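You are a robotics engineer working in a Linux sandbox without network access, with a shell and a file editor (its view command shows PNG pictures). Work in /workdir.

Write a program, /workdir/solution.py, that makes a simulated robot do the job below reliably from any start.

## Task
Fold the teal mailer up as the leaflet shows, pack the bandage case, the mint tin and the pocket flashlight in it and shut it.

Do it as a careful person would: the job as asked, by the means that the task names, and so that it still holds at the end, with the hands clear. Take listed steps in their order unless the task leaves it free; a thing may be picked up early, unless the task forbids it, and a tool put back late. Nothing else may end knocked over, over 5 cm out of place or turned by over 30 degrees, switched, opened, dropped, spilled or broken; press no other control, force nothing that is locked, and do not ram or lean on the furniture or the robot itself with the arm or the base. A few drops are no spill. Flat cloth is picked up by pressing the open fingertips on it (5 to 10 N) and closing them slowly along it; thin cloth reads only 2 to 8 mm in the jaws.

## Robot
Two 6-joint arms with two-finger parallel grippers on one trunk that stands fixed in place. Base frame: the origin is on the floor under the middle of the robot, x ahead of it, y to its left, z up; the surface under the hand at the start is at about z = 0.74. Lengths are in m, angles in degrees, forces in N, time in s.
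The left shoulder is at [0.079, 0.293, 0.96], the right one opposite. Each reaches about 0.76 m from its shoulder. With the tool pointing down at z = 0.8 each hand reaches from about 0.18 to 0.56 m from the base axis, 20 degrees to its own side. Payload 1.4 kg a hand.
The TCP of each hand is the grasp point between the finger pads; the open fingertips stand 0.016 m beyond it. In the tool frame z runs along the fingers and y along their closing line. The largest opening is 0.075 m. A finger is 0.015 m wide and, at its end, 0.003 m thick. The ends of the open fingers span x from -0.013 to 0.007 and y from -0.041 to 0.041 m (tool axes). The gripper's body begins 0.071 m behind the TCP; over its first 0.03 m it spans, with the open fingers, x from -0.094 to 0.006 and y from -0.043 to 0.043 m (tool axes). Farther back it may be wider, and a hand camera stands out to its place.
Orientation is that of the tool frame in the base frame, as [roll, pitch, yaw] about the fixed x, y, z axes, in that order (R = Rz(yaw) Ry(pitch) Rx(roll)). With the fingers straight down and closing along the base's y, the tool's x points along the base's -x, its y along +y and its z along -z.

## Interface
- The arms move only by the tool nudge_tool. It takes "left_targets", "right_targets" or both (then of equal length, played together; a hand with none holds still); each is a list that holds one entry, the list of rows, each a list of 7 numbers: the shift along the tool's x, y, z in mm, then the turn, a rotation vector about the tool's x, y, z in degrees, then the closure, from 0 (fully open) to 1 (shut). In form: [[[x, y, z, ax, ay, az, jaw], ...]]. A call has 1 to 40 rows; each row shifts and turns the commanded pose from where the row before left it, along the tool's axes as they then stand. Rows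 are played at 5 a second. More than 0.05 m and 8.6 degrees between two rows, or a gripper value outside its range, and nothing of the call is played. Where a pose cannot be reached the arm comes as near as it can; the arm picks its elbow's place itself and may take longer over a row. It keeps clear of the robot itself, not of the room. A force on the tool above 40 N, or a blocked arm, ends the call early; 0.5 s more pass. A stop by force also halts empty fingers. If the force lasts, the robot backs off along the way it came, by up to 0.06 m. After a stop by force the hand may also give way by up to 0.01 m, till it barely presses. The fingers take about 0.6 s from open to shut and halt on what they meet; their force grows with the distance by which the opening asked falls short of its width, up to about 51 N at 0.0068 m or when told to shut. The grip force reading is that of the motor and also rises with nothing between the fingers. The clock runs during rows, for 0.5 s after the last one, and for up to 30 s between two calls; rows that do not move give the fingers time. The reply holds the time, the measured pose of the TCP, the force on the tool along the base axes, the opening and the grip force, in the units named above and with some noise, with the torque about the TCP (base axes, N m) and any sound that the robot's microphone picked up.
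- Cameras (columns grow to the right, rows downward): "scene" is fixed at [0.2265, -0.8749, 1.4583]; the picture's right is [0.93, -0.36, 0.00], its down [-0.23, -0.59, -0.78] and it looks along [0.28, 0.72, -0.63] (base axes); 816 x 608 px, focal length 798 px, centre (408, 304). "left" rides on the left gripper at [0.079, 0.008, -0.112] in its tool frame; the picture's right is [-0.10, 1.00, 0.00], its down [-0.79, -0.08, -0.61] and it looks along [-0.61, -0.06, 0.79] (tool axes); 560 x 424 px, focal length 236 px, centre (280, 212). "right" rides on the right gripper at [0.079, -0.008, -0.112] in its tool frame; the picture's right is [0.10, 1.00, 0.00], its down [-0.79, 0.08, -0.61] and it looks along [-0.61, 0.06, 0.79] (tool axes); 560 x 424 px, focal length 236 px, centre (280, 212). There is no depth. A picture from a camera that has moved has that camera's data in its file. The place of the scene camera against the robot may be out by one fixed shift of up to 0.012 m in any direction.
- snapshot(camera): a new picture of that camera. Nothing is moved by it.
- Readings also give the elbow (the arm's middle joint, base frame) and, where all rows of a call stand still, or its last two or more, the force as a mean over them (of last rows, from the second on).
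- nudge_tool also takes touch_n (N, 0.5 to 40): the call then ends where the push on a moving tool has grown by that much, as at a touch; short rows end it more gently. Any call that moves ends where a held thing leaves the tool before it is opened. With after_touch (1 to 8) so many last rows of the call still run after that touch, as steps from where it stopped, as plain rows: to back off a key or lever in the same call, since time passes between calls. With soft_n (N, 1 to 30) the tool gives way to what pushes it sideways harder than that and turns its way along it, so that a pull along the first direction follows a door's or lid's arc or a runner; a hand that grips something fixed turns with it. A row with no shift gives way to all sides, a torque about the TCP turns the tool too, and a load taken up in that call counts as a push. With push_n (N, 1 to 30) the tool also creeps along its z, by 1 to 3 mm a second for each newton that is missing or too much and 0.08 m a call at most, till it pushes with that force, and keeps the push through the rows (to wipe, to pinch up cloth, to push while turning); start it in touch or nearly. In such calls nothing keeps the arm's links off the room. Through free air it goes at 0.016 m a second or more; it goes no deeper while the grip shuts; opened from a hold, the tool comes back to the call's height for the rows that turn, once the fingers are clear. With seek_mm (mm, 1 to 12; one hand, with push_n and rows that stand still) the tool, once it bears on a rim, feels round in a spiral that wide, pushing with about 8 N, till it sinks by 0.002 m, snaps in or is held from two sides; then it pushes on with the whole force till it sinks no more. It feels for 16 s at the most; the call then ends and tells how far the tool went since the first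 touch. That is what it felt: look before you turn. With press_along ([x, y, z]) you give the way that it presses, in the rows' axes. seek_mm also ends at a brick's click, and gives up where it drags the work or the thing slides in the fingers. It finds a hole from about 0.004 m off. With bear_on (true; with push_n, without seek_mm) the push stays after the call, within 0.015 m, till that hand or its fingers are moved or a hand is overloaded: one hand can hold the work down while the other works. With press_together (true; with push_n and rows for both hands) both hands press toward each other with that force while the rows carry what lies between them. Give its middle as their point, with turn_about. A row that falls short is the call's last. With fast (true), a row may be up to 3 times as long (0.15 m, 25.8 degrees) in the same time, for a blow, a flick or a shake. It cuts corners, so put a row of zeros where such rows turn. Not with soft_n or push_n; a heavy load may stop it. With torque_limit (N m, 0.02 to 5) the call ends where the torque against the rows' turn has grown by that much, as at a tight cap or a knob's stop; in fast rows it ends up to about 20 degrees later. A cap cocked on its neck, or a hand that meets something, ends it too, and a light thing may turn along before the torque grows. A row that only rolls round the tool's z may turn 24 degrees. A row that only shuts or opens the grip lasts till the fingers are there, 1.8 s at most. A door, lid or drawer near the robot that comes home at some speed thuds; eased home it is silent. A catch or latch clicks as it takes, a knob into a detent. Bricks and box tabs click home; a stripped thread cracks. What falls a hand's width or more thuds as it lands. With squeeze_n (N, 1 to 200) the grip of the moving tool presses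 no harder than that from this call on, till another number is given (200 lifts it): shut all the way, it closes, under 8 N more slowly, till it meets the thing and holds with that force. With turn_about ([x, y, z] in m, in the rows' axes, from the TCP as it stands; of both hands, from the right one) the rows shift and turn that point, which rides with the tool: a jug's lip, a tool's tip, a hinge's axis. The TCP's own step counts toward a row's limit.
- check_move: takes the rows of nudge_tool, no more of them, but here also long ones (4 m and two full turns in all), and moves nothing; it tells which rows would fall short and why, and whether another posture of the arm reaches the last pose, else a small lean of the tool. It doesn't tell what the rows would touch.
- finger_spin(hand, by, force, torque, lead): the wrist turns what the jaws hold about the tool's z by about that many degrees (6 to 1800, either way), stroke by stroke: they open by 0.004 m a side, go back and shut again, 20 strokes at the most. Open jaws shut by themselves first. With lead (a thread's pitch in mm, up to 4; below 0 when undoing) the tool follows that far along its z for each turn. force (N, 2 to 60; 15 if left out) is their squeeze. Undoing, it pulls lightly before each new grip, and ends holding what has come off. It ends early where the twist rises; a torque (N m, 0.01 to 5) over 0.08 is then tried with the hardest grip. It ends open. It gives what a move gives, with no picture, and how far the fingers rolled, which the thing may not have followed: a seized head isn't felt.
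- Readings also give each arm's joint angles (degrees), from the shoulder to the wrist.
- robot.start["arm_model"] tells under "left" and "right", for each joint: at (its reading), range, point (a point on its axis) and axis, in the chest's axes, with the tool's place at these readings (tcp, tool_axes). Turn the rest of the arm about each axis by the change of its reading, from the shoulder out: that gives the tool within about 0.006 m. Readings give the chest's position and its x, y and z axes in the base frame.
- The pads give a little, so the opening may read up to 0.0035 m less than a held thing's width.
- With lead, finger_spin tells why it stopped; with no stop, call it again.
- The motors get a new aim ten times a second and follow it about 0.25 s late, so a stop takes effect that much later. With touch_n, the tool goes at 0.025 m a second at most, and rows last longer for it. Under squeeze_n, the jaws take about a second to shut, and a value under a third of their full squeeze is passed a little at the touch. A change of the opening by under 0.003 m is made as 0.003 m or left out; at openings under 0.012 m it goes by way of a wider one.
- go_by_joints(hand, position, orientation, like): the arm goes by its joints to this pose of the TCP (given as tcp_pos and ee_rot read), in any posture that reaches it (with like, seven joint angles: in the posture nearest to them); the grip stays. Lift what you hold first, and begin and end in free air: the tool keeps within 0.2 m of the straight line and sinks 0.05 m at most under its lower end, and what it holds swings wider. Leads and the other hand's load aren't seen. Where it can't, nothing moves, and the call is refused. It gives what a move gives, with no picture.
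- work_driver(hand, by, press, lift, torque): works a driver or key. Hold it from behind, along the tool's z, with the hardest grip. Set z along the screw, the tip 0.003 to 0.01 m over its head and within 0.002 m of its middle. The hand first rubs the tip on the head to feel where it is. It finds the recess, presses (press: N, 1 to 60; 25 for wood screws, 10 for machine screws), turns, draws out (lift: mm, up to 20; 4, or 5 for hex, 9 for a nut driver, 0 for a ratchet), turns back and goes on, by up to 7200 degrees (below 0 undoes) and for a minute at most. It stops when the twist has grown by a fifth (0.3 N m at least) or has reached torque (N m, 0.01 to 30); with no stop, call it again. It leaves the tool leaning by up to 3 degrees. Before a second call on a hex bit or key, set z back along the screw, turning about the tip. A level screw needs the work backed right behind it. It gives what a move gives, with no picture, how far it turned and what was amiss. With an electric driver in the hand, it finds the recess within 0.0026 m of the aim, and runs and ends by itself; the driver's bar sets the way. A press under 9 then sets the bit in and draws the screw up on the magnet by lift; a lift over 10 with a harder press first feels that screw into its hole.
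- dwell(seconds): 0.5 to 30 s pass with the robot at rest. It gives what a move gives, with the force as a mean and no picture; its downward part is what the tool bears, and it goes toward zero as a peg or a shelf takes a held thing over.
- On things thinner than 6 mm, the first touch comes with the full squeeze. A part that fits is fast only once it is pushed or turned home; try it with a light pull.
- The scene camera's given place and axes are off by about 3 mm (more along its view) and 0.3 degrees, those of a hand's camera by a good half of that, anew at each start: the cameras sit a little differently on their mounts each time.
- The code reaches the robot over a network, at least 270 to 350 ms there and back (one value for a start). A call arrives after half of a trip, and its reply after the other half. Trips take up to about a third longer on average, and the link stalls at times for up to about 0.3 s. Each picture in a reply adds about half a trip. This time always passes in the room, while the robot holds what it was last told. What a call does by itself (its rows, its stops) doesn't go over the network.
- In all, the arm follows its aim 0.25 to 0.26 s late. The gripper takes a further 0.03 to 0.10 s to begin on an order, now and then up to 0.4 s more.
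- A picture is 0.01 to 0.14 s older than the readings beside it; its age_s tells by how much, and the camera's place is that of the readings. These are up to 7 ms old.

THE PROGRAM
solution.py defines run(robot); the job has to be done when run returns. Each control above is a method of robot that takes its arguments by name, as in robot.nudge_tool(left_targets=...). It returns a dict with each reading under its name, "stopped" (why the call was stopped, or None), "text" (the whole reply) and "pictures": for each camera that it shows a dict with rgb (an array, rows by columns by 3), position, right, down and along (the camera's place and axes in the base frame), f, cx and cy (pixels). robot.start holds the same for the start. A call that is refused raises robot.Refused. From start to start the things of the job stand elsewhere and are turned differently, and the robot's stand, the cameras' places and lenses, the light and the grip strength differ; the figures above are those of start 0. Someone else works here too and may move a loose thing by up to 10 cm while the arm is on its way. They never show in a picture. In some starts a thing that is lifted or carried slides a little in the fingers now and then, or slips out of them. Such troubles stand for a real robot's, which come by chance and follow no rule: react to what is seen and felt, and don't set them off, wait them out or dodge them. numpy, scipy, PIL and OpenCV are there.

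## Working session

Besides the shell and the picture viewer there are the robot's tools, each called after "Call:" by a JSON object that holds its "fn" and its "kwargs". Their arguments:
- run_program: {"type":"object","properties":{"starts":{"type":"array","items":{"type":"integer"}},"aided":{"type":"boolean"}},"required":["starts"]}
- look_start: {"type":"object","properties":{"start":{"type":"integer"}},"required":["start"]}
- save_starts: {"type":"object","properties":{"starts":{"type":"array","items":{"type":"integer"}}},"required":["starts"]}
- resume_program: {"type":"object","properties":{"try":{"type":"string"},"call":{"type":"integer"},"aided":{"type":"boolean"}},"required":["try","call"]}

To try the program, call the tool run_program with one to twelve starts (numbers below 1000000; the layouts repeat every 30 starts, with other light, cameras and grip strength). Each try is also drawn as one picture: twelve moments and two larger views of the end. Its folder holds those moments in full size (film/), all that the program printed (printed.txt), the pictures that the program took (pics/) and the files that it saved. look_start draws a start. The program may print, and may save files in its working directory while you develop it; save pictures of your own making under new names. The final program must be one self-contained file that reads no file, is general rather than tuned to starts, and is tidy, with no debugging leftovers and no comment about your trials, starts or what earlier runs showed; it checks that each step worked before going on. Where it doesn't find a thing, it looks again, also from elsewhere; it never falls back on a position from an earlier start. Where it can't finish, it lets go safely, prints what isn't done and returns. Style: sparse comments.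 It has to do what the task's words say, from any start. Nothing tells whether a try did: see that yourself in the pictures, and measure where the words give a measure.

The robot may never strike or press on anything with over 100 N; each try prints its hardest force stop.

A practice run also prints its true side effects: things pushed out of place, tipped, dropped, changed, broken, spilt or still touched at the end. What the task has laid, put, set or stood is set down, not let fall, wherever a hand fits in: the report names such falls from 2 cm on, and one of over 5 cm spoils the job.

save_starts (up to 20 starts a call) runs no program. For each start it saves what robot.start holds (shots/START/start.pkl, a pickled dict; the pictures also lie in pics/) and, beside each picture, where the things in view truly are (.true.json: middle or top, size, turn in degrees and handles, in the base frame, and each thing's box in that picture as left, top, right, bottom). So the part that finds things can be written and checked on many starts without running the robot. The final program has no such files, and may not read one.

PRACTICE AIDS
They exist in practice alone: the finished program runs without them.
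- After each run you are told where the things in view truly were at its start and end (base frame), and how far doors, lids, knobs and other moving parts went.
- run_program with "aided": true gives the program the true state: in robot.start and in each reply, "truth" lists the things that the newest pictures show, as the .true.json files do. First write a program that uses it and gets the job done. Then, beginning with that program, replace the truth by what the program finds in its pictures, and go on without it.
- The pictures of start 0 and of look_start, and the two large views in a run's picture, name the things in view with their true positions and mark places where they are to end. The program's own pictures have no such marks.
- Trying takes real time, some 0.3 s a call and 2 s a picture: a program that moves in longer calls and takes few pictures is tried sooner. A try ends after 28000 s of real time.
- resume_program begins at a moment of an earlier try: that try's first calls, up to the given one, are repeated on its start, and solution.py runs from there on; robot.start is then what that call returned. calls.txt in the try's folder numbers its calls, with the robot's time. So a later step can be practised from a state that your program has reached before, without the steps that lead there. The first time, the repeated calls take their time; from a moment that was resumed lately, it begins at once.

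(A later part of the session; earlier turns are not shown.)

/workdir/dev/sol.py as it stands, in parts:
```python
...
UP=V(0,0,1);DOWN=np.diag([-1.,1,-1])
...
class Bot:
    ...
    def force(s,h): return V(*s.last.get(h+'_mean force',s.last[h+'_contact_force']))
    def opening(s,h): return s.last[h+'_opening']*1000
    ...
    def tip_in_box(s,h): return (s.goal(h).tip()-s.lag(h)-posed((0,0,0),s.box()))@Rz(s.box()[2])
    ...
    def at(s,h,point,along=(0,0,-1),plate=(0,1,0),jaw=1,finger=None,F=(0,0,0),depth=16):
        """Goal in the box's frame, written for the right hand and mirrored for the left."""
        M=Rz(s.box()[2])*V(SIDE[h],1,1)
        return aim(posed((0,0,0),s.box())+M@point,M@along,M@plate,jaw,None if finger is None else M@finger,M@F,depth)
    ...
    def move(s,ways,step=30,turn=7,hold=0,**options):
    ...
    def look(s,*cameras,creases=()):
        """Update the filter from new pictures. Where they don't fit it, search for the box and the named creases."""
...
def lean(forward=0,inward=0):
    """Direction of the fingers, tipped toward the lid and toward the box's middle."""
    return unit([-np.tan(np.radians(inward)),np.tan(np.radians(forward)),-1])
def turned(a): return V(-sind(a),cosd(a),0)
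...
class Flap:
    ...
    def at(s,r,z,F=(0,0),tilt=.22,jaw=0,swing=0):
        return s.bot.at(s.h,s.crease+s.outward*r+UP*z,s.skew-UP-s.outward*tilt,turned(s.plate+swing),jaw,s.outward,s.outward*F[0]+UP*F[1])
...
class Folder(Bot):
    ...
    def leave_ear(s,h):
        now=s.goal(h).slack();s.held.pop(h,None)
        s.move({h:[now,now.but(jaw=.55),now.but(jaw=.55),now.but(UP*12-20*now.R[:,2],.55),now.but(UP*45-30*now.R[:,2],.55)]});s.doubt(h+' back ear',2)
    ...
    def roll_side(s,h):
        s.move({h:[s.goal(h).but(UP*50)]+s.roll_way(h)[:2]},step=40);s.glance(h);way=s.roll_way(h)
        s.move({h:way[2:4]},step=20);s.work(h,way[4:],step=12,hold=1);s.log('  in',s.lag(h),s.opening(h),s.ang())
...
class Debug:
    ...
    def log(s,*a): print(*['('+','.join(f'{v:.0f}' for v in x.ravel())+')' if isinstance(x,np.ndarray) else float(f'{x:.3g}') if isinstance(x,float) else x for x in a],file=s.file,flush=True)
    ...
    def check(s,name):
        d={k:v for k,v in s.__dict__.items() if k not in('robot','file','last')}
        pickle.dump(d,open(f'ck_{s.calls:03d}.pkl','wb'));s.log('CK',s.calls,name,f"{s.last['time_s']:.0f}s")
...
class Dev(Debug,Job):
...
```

View /workdir/runs/072_start31/v267_glance.png

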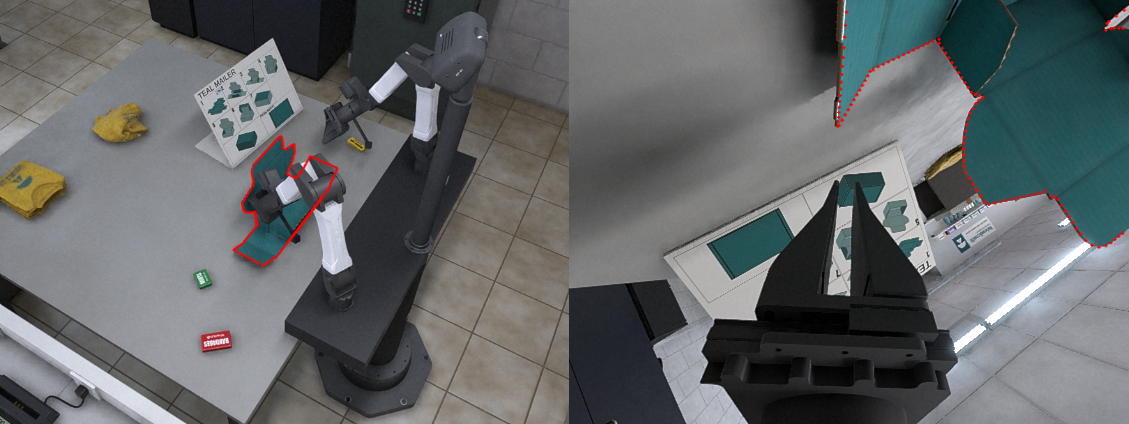

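```bash
cd /workdir; cat > dev/exp.py <<'E'
from sol import *
def st(s,h,t):
    c=h[0].upper();g=lambda n:s.fresh.get(n,{}).get('now',-99)
    s.log(t,s.tip_in_box(h),s.opening(h),float(s.last[h+'_gripper_force']),s.force(h),f"top {g(h+' wall top'):.0f} in {g(h+' inner wall'):.0f} out {g(h+' outer wall'):.0f} fe {g(h+' front ear'):.0f} z{s.fresh.get(h+' front ear',{'centre':[0,0,0]})['centre']} FW {g('front wall'):.0f} BW {g('back wall'):.0f}",s.clicks)
def tests(s):
    h='right';s.roll_side(h);s.check('in')
    def P(z,gap,F=0): return s.at(h,(100,-36,z),lean(40),(0,1,0),1-gap/75,F=-F*UP,depth=-71)
    s.clicks=0
    s.move({h:[P(100,30)]},hold=1);st(s,h,'up')
    for q in(9,16,25,40): s.move({h:[P(100,0)]},hold=4,squeeze_n=q);st(s,h,f'q{q}')
    s.move({h:[P(100,18)]},hold=2);st(s,h,'open')
    s.move({h:[P(79,18,8)]},hold=2);st(s,h,'palm')
    for k in range(3):
        for gap,q,F in((0,25,8),(0,25,18),(0,7,18),(14,7,20)):
            s.move({h:[P(78,gap,F)]},hold=4,squeeze_n=q);st(s,h,f'g{gap} q{q} F{F}')
E
cat > solution.py <<'E'
import sys; sys.path.insert(0,'/workdir/dev')
from exp import *
def run(robot): tests(Dev(robot,'/workdir/runs/072_start31/ck_264.pkl'))
E
```

```text
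(no output)
```

Call:
{"fn": "resume_program", "kwargs": {"try": "072_start31", "call": 264, "aided": true}}

```text
start 31: the program ran to its end; ended at 497 s after 24 calls; force stops 0; side effects: welcome box left back ear is still touched; welcome box right side is still touched; welcome box right roll is still touched; picture: runs/073_start31/film.png
truly, at the start (base frame, m): teal mailer middle [0.314, 0.168, 0.741], turned -92.0 degrees; bandage case middle [0.294, 0.521, 0.748], turned -12.0 degrees; teal mailer inside top [0.318, 0.167, 0.743], turned -92.0 degrees; mint tin middle [0.484, 0.387, 0.748], turned -33.0 degrees; pocket flashlight middle [0.208, -0.18, 0.748], turned 30.0 degrees; teal mailer right outer wall middle [0.308, 0.029, 0.741], turned to 0.0 degrees (shut 90.0, open 0.0); teal mailer right wall top middle [0.306, -0.01, 0.741], turned to 0.0 degrees (shut 90.0, open 0.0); teal mailer right front ear middle [0.213, 0.044, 0.741], turned to -0.0 degrees (shut 90.0, open 0.0); teal mailer left front ear middle [0.224, 0.299, 0.741], turned to -0.0 degrees (shut 90.0, open 0.0); teal mailer right inner wall middle [0.305, -0.048, 0.741], turned to 0.0 degrees (shut 90.0, open 0.0); teal mailer left wall top middle [0.322, 0.345, 0.741], turned to 0.0 degrees (shut 90.0, open 0.0); teal mailer left inner wall middle [0.323, 0.383, 0.741], turned to 0.0 degrees (shut 90.0, open 0.0); teal mailer left outer wall middle [0.32, 0.306, 0.741], turned to 0.0 degrees (shut 90.0, open 0.0); teal mailer right back ear middle [0.404, 0.036, 0.741], turned to 0.0 degrees (shut 90.0, open 0.0); teal mailer front wall middle [0.217, 0.172, 0.741], turned to 0.0 degrees (shut 90.0, open 0.0); teal mailer left back ear middle [0.415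, 0.291, 0.741], turned to 0.0 degrees (shut 90.0, open 0.0)
truly, at the end (base frame, m): teal mailer middle [0.396, 0.021, 0.741], turned -91.0 degrees; bandage case middle [0.327, 0.537, 0.748], turned 41.0 degrees; teal mailer inside top [0.4, 0.021, 0.743], turned -91.0 degrees; mint tin middle [0.484, 0.387, 0.748], turned -33.0 degrees; pocket flashlight middle [0.342, -0.391, 0.748], turned -18.0 degrees; teal mailer right back ear middle [0.43, -0.08, 0.778], turned to 89.6 degrees (shut 90.0, open 0.0); teal mailer right outer wall middle [0.394, -0.082, 0.777], turned to 89.8 degrees (shut 90.0, open 0.0); teal mailer right inner wall middle [0.394, -0.075, 0.78], turned to 108.8 degrees (shut 90.0, open 0.0); teal mailer left back ear middle [0.435, 0.126, 0.778], turned to 78.2 degrees (shut 90.0, open 0.0); teal mailer right wall top middle [0.394, -0.079, 0.814], turned to 69.8 degrees (shut 90.0, open 0.0); teal mailer right front ear middle [0.356, -0.078, 0.779], turned to 89.6 degrees (shut 90.0, open 0.0); teal mailer left front ear middle [0.359, 0.123, 0.779], turned to 87.5 degrees (shut 90.0, open 0.0); teal mailer left outer wall middle [0.398, 0.16, 0.742], turned to 0.2 degrees (shut 90.0, open 0.0); teal mailer left lid wing middle [0.47, 0.138, 0.872], turned to -1.4 degrees (shut 90.0, open 0.0); teal mailer left wall top middle [0.399, 0.199, 0.742], turned to 7.9 degrees (shut 90.0, open 0.0); teal mailer back wall middle [0.46, 0.02, 0.777], turned to 85.7 degrees (shut 90.0, open 0.0)
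truly, parts that move: teal mailer right outer wall turns from 90 (shut) to 0 (open) degrees: 0 at the start, 0 to 90.4 on the way, 89.8 at the end; teal mailer right wall top turns from 90 (shut) to 0 (open) degrees: 0 at the start, 0 to 70.3 on the way, 69.8 at the end; teal mailer right front ear turns from 90 (shut) to 0 (open) degrees: -0 at the start, -0 to 90 on the way, 89.6 at the end; teal mailer left front ear turns from 90 (shut) to 0 (open) degrees: -0 at the start, -0 to 87.6 on the way, 87.5 at the end; teal mailer right inner wall turns from 90 (shut) to 0 (open) degrees: 0 at the start, 0 to 121.8 on the way, 108.8 at the end; teal mailer left wall top turns from 90 (shut) to 0 (open) degrees: 0 at the start, 0 to 8.1 on the way, 7.9 at the end; teal mailer left inner wall turns from 90 (shut) to 0 (open) degrees: 0 at the start, 0 to 18.8 on the way, 18.5 at the end; teal mailer left outer wall turns from 90 (shut) to 0 (open) degrees: 0 at the start, 0 to 0.2 on the way, 0.2 at the end
```

```bash
cd /workdir; tmp/lg ''
```

```text
look 267 glance 0.0% (408,19,-91) back=85 rt=16 | T-14,+1,+0 BW=85
  in (-11,-10,-20) 23.4 | T-13,+3,+0 RBE=92 RIW=108 ROW=89 RWT=44
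CK 269 in 459s
up (89,-27,111) 29.1 2.5 (-2,1,4) top 42 in 106 out 89 fe 89 z[0.352, -0.078, 0.781] FW -99 BW -99 0
q9 (89,-27,110) 27.2 6.0 (-1,-0,3) top 42 in 108 out 89 fe 89 z[0.352, -0.078, 0.781] FW -99 BW -99 0
q16 (90,-27,110) 23.4 12.7 (-1,-1,4) top 42 in 112 out 90 fe 89 z[0.353, -0.078, 0.78] FW -99 BW -99 0
q25 (91,-27,110) 18.6 22.1 (-1,-1,4) top 45 in 116 out 90 fe 90 z[0.353, -0.078, 0.78] FW -99 BW -99 0
q40 (93,-27,110) 12.3 21.6 (-1,-1,5) top 51 in 121 out 90 fe 90 z[0.354, -0.078, 0.78] FW -99 BW -99 0
open (92,-27,109) 17.3 3.4 (-0,0,2) top 43 in 121 out 90 fe 90 z[0.354, -0.078, 0.78] FW -99 BW -99 0
palm (93,-31,86) 17.3 2.7 (-0,0,10) top 49 in 122 out 90 fe 90 z[0.354, -0.078, 0.78] FW -99 BW 86 0
g0 q25 F8 (96,-31,86) 8.6 31.6 (-0,-1,12) top 58 in 122 out 90 fe 90 z[0.355, -0.078, 0.779] FW -99 BW 86 0
g0 q25 F18 (96,-32,84) 8.6 32.2 (-2,-0,22) top 59 in 120 out 90 fe 90 z[0.355, -0.078, 0.779] FW -99 BW 86 0
g0 q7 F18 (97,-32,84) 8.6 32.6 (-1,-0,23) top 60 in 120 out 90 fe 90 z[0.355, -0.078, 0.779] FW -99 BW 86 0
g14 q7 F20 (96,-34,83) 14.4 0.1 (-1,1,22) top 65 in 110 out 90 fe 90 z[0.355, -0.078, 0.779] FW -99 BW 86 0
g0 q25 F8 (95,-31,85) 8.7 33.2 (-2,-2,14) top 68 in 112 out 90 fe 90 z[0.355, -0.078, 0.779] FW -99 BW 86 0
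g0 q25 F18 (96,-32,83) 8.6 32.5 (-2,-1,22) top 68 in 112 out 90 fe 90 z[0.355, -0.078, 0.779] FW -99 BW 86 0
g0 q7 F18 (96,-32,83) 8.6 32.9 (-2,-1,22) top 68 in 112 out 90 fe 90 z[0.355, -0.078, 0.779] FW -99 BW 86 0
g14 q7 F20 (96,-34,82) 13.7 0.1 (-1,1,24) top 70 in 106 out 90 fe 90 z[0.356, -0.078, 0.779] FW -99 BW 86 0
g0 q25 F8 (96,-30,84) 8.7 25.9 (-2,0,14) top 70 in 110 out 90 fe 90 z[0.356, -0.078, 0.779] FW -99 BW 86 0
g0 q25 F18 (96,-32,83) 8.7 26.1 (-2,-1,23) top 70 in 110 out 90 fe 90 z[0.356, -0.078, 0.779] FW -99 BW 86 0
g0 q7 F18 (96,-32,83) 8.7 26.9 (-2,-1,23) top 70 in 110 out 90 fe 90 z[0.356, -0.078, 0.779] FW -99 BW 86 0
g14 q7 F20 (97,-34,82) 13.7 0.1 (-1,2,24) top 70 in 109 out 90 fe 90 z[0.356, -0.078, 0.779] FW -99 BW 86 0
```

```bash
cd /workdir; cat > dev/exp.py <<'E'
from sol import *
def st(s,h,t):
    g=lambda n:s.T.get(n,{}).get('now',-99);z=lambda n:s.T[n]['centre'][2]*1000-740
    s.log(t,s.tip_in_box(h),s.opening(h),float(s.last[h+'_gripper_force']),s.force(h),f"top {g(h+' wall top'):.0f} in {g(h+' inner wall'):.0f} fez {z(h+' front ear'):.0f} bez {z(h+' back ear'):.0f} FW {g('front wall'):.0f} BW {g('back wall'):.0f}",s.clicks)
def tests(s):
    h='right'
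    def P(z,gap,F=0): return s.at(h,(100,-36,z),lean(40),(0,1,0),1-gap/75,F=-F*UP,depth=-71)
    def go(gap,q,F): s.move({h:[P(78,gap,F)]},hold=4,squeeze_n=q);st(s,h,f'g{gap} q{q} F{F}')
    s.clicks=0
    s.move({h:[P(96,0)]},hold=3,squeeze_n=30);go(0,30,16);go(14,7,20);go(0,20,20);go(12,7,20);s.check('stall')
    s.leave_ear('left');go(12,7,20)
    def L(y,z,F=0): return s.at('left',(30,y,z),lean(15,15),turned(0),F=(0,F,0))
    s.move({'left':[L(-100,130),L(-100,58),L(-75,58),L(-68,58,5)]},hold=2);go(12,7,20)
    s.move({'left':[L(-66,58,8)]},hold=2);go(12,7,20);s.look('scene');go(0,20,20);go(12,7,22);go(16,7,24)
E
cat > solution.py <<'E'
import sys; sys.path.insert(0,'/workdir/dev')
from exp import *
def run(robot): tests(Dev(robot,'/workdir/runs/073_start31/ck_269.pkl'))
E
```

```text
(no output)
```

Call:
{"fn": "resume_program", "kwargs": {"try": "073_start31", "call": 269, "aided": true}}

```text
start 31: the program ran to its end; ended at 490 s after 15 calls; force stops 0; side effects: welcome box right side is still touched; welcome box front is still touched; welcome box right roll is still touched; picture: runs/074_start31/film.png
truly, at the start (base frame, m): teal mailer middle [0.314, 0.168, 0.741], turned -92.0 degrees; bandage case middle [0.294, 0.521, 0.748], turned -12.0 degrees; teal mailer inside top [0.318, 0.167, 0.743], turned -92.0 degrees; mint tin middle [0.484, 0.387, 0.748], turned -33.0 degrees; pocket flashlight middle [0.208, -0.18, 0.748], turned 30.0 degrees; teal mailer right outer wall middle [0.308, 0.029, 0.741], turned to 0.0 degrees (shut 90.0, open 0.0); teal mailer right wall top middle [0.306, -0.01, 0.741], turned to 0.0 degrees (shut 90.0, open 0.0); teal mailer right front ear middle [0.213, 0.044, 0.741], turned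 to -0.0 degrees (shut 90.0, open 0.0); teal mailer left front ear middle [0.224, 0.299, 0.741], turned to -0.0 degrees (shut 90.0, open 0.0); teal mailer right inner wall middle [0.305, -0.048, 0.741], turned to 0.0 degrees (shut 90.0, open 0.0); teal mailer left wall top middle [0.322, 0.345, 0.741], turned to 0.0 degrees (shut 90.0, open 0.0); teal mailer left inner wall middle [0.323, 0.383, 0.741], turned to 0.0 degrees (shut 90.0, open 0.0); teal mailer left outer wall middle [0.32, 0.306, 0.741], turned to 0.0 degrees (shut 90.0, open 0.0); teal mailer right back ear middle [0.404, 0.036, 0.741], turned to 0.0 degrees (shut 90.0, open 0.0); teal mailer front wall middle [0.217, 0.172, 0.741], turned to 0.0 degrees (shut 90.0, open 0.0); teal mailer left back ear middle [0.415, 0.291, 0.741], turned to 0.0 degrees (shut 90.0, open 0.0)
truly, at the end (base frame, m): teal mailer middle [0.408, 0.016, 0.745], turned -95.0 degrees; bandage case middle [0.327, 0.537, 0.748], turned 41.0 degrees; teal mailer inside top [0.412, 0.016, 0.746], turned -95.0 degrees; mint tin middle [0.484, 0.387, 0.748], turned -33.0 degrees; pocket flashlight middle [0.342, -0.391, 0.748], turned -18.0 degrees; teal mailer right back ear middle [0.437, -0.088, 0.779], turned to 89.7 degrees (shut 90.0, open 0.0); teal mailer right inner wall middle [0.4, -0.079, 0.78], turned to 104.5 degrees (shut 90.0, open 0.0); teal mailer right outer wall middle [0.399, -0.088, 0.777], turned to 89.6 degrees (shut 90.0, open 0.0); teal mailer right wall top middle [0.399, -0.086, 0.814], turned to 70.8 degrees (shut 90.0, open 0.0); teal mailer front wall middle [0.348, 0.02, 0.78], turned to 91.2 degrees (shut 90.0, open 0.0); teal mailer right front ear middle [0.366, -0.082, 0.775], turned to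 89.6 degrees (shut 90.0, open 0.0); teal mailer left front ear middle [0.384, 0.119, 0.782], turned to 87.5 degrees (shut 90.0, open 0.0); teal mailer back wall middle [0.474, 0.009, 0.78], turned to 82.8 degrees (shut 90.0, open 0.0); teal mailer right lid wing middle [0.476, -0.114, 0.871], turned to 0.1 degrees (shut 90.0, open 0.0); teal mailer left back ear middle [0.457, 0.117, 0.786], turned to 77.6 degrees (shut 90.0, open 0.0); teal mailer lid middle [0.486, 0.005, 0.875], turned to -0.9 degrees (shut 90.0, open 0.0)
truly, parts that move: teal mailer right outer wall turns from 90 (shut) to 0 (open) degrees: 0 at the start, 0 to 90.4 on the way, 89.6 at the end; teal mailer right wall top turns from 90 (shut) to 0 (open) degrees: 0 at the start, 0 to 70.8 on the way, 70.8 at the end; teal mailer right front ear turns from 90 (shut) to 0 (open) degrees: -0 at the start, -0 to 90 on the way, 89.6 at the end; teal mailer left front ear turns from 90 (shut) to 0 (open) degrees: -0 at the start, -0 to 87.5 on the way, 87.5 at the end; teal mailer right inner wall turns from 90 (shut) to 0 (open) degrees: 0 at the start, 0 to 123.4 on the way, 104.5 at the end; teal mailer left wall top turns from 90 (shut) to 0 (open) degrees: 0 at the start, 0 to 8 on the way, 8 at the end; teal mailer left inner wall turns from 90 (shut) to 0 (open) degrees: 0 at the start, 0 to 18.5 on the way, 18.5 at the end; teal mailer left outer wall turns from 90 (shut) to 0 (open) degrees: 0 at the start, 0 to 0.2 on the way, 0.2 at the end
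```

```bash
cd /workdir; tmp/lg ''
```

```text
g0 q30 F16 (94,-31,98) 12.2 25.8 (-12,-4,31) top 53 in 120 fez 40 bez 38 FW 77 BW 85 0
g14 q7 F20 (93,-31,85) 22.6 5.8 (-3,1,22) top 44 in 120 fez 40 bez 38 FW 77 BW 86 0
g0 q20 F20 (98,-31,83) 10.3 15.3 (-2,-1,24) top 54 in 123 fez 39 bez 38 FW 77 BW 86 0
g12 q7 F20 (97,-31,83) 10.6 0.9 (-1,-0,23) top 61 in 117 fez 39 bez 38 FW 77 BW 86 0
CK 274 stall 470s
g12 q7 F20 (98,-31,83) 10.4 0.1 (-1,0,22) top 67 in 112 fez 39 bez 39 FW 77 BW 83 0
g12 q7 F20 (99,-31,82) 10.4 0.4 (-0,1,23) top 69 in 110 fez 35 bez 39 FW 91 BW 83 0
g12 q7 F20 (100,-30,82) 10.4 1.0 (1,0,22) top 69 in 110 fez 35 bez 39 FW 91 BW 83 0
  searched 0.0256 0.14 (462,7,-60)
look 281 tests 2.6% (408,19,-91)  | T-4,-1,-2 t2 FW=91 RWT=69
g0 q20 F20 (100,-29,82) 8.7 19.2 (-0,-1,23) top 69 in 111 fez 35 bez 39 FW 91 BW 83 0
g12 q7 F22 (100,-29,82) 13.7 8.7 (-1,-1,25) top 70 in 105 fez 35 bez 39 FW 91 BW 83 0
g16 q7 F24 (100,-29,80) 16.3 0.2 (0,1,25) top 71 in 104 fez 35 bez 39 FW 91 BW 83 0
```

```bash
cd /workdir; grep -h -E "FW=1[3-9][0-9]" runs/0[2-5]*/log.txt | cut -c1-200 | tail; sed -n 70,82p dev/job.py | cut -c1-260; tmp/lg '' 042 | grep -n -E "FW=" | cut -c1-150 | head -14
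```

```text
   front r,z [-39.3, 39.5] | T[0.411, -0.006, 0.741] y-92.0 t0 FW=135 LFE=-1 RFE=-1
   front r,z [-49.4, 17.5] | T[0.411, -0.006, 0.741] y-92.0 t0 FW=160 LFE=-70 RFE=-70
   flat r,a [41.8, 136.7] | T[0.412, -0.006, 0.741] y-92.0 t0 FW=135 LFE=-2 RFE=-2
   flat r,a [45.2, 151.4] | T[0.412, -0.006, 0.741] y-92.0 t0 FW=149 LFE=-33 RFE=-33
    def sweep(s,h,hinge,out,L,plate,skew=(0,0,0),stiff=1.2,top=180,swing=0):
        P,where=s.flap(h,hinge,out,plate,skew);r=L-19
        def E(u): return P((L-14)*(1-u),6+(r-6)*u,V(.1*u-1.6,(1-u)*.7*(u>0))*stiff,.45,.45)
        def A(a,f=1): return P(*(ray(a)*r+V(0,(a-90)/90*2*T)),ray(a+90)*f*stiff*(1.1+a/250),.45-.3*(a-90)/90,.45,swing*min(1,(a-90)/45))
        s.move({h:[P(L+10,L*.6,t=.45,jaw=.45),P(L+8,6,t=.45,jaw=.45)]})
        steps=np.linspace(90,top,6)[1:]
        s.work(h,[E(u) for u in (0,.25,.5,.75,1)]+[A(a) for a in steps]+[A(180,1+2.2/stiff)]*(top==180),step=15,hold=2);where('flat')
        s.work(h,[A(a,(a-90)/120) for a in steps[-2::-1]]+[P(*ray(top*.5)*r,t=.45,jaw=.45),P(r*cosd(top*.5)+20,L+25,t=.45,jaw=.45)],step=25);s.doubt('box',(3,3,1.5));where('free')
    def front(s):
        s.move({'left':s.hold('left',0,37,20,plate=55,inward=36,fwd=-12)})
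        k=('right',(35,-61.5),(0,-1),70.5,90,(-.3,0,0),3.5)
        s.lift(*k,name='front');s.sweep(*k,top=180,swing=25);s.doubt('front',5,84);s.doubt('fearR',8,-36);s.doubt('fearL',8,-36)
        s.move({'left':s.release('left')})
3:   lift r,a [64.4, 63.8] | T[0.411, -0.006, 0.741] y-92.0 t0 FW=61
4:   flat r,a [45.2, 151.4] | T[0.412, -0.006, 0.741] y-92.0 t0 FW=149 LFE=-33 RFE=-33
5:   free r,a [95.3, 77.0] | T[0.412, -0.006, 0.741] y-92.0 t0 FW=80 LFE=-21 RFE=-21
8:  pinched [138.2, -66.0, 51.3] 1.9 50.9 | T[0.411, -0.006, 0.742] y-92.0 t0 FW=80 LFE=-21 RFE=10
9:  swept [65.0, -56.7, 54.8] 2.4 | T[0.414, -0.006, 0.741] y-89.0 t0 FW=78 LFE=-21 RFE=165
10:  free | T[0.414, -0.005, 0.741] y-89.0 t0 FW=79 LFE=-21 RFE=89
12:  pinched [-138.7, -66.2, 52.1] 1.9 50.8 | T[0.414, -0.006, 0.742] y-89.0 t0 FW=81 LFE=10 RFE=89
13:  swept [-61.7, -55.0, 56.0] 2.4 | T[0.416, -0.006, 0.741] y-92.0 t0 FW=78 LFE=166 RFE=89
14:  free | T[0.416, -0.006, 0.741] y-92.0 t0 FW=79 LFE=90 RFE=89
17:   push r,a [53.4, -0.8] | T[0.416, -0.006, 0.741] y-92.0 t0 FW=79 LFE=90
18:   lift r,a [56.6, 65.9] | T[0.416, -0.006, 0.741] y-92.0 t0 FW=79 LFE=90 RBE=64 RFE=89
19:   flat r,a [39.3, 170.2] | T[0.416, -0.006, 0.741] y-92.0 t0 FW=79 LFE=90 RBE=172 RFE=89
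20:   free r,a [82.9, 75.6] | T[0.416, -0.006, 0.741] y-92.0 t0 FW=79 LFE=90 RBE=94 RFE=89
22:   push r,a [56.8, -0.6] | T[0.416, -0.006, 0.741] y-92.0 t0 FW=79 LFE=90 RBE=94 RFE=89
```

```bash
cd /workdir; wc -l src/*; ls
```

```text
  101 src/a_geo.py
  121 src/b_vis.py
  171 src/c_bot.py
  245 src/d_fold.py
   45 src/dbg.py
  115 src/e_items.py
  115 src/f_job.py
  913 total
dev
dev_ok56
pics
runs
shots
solution.py
src
start0
tmp
```

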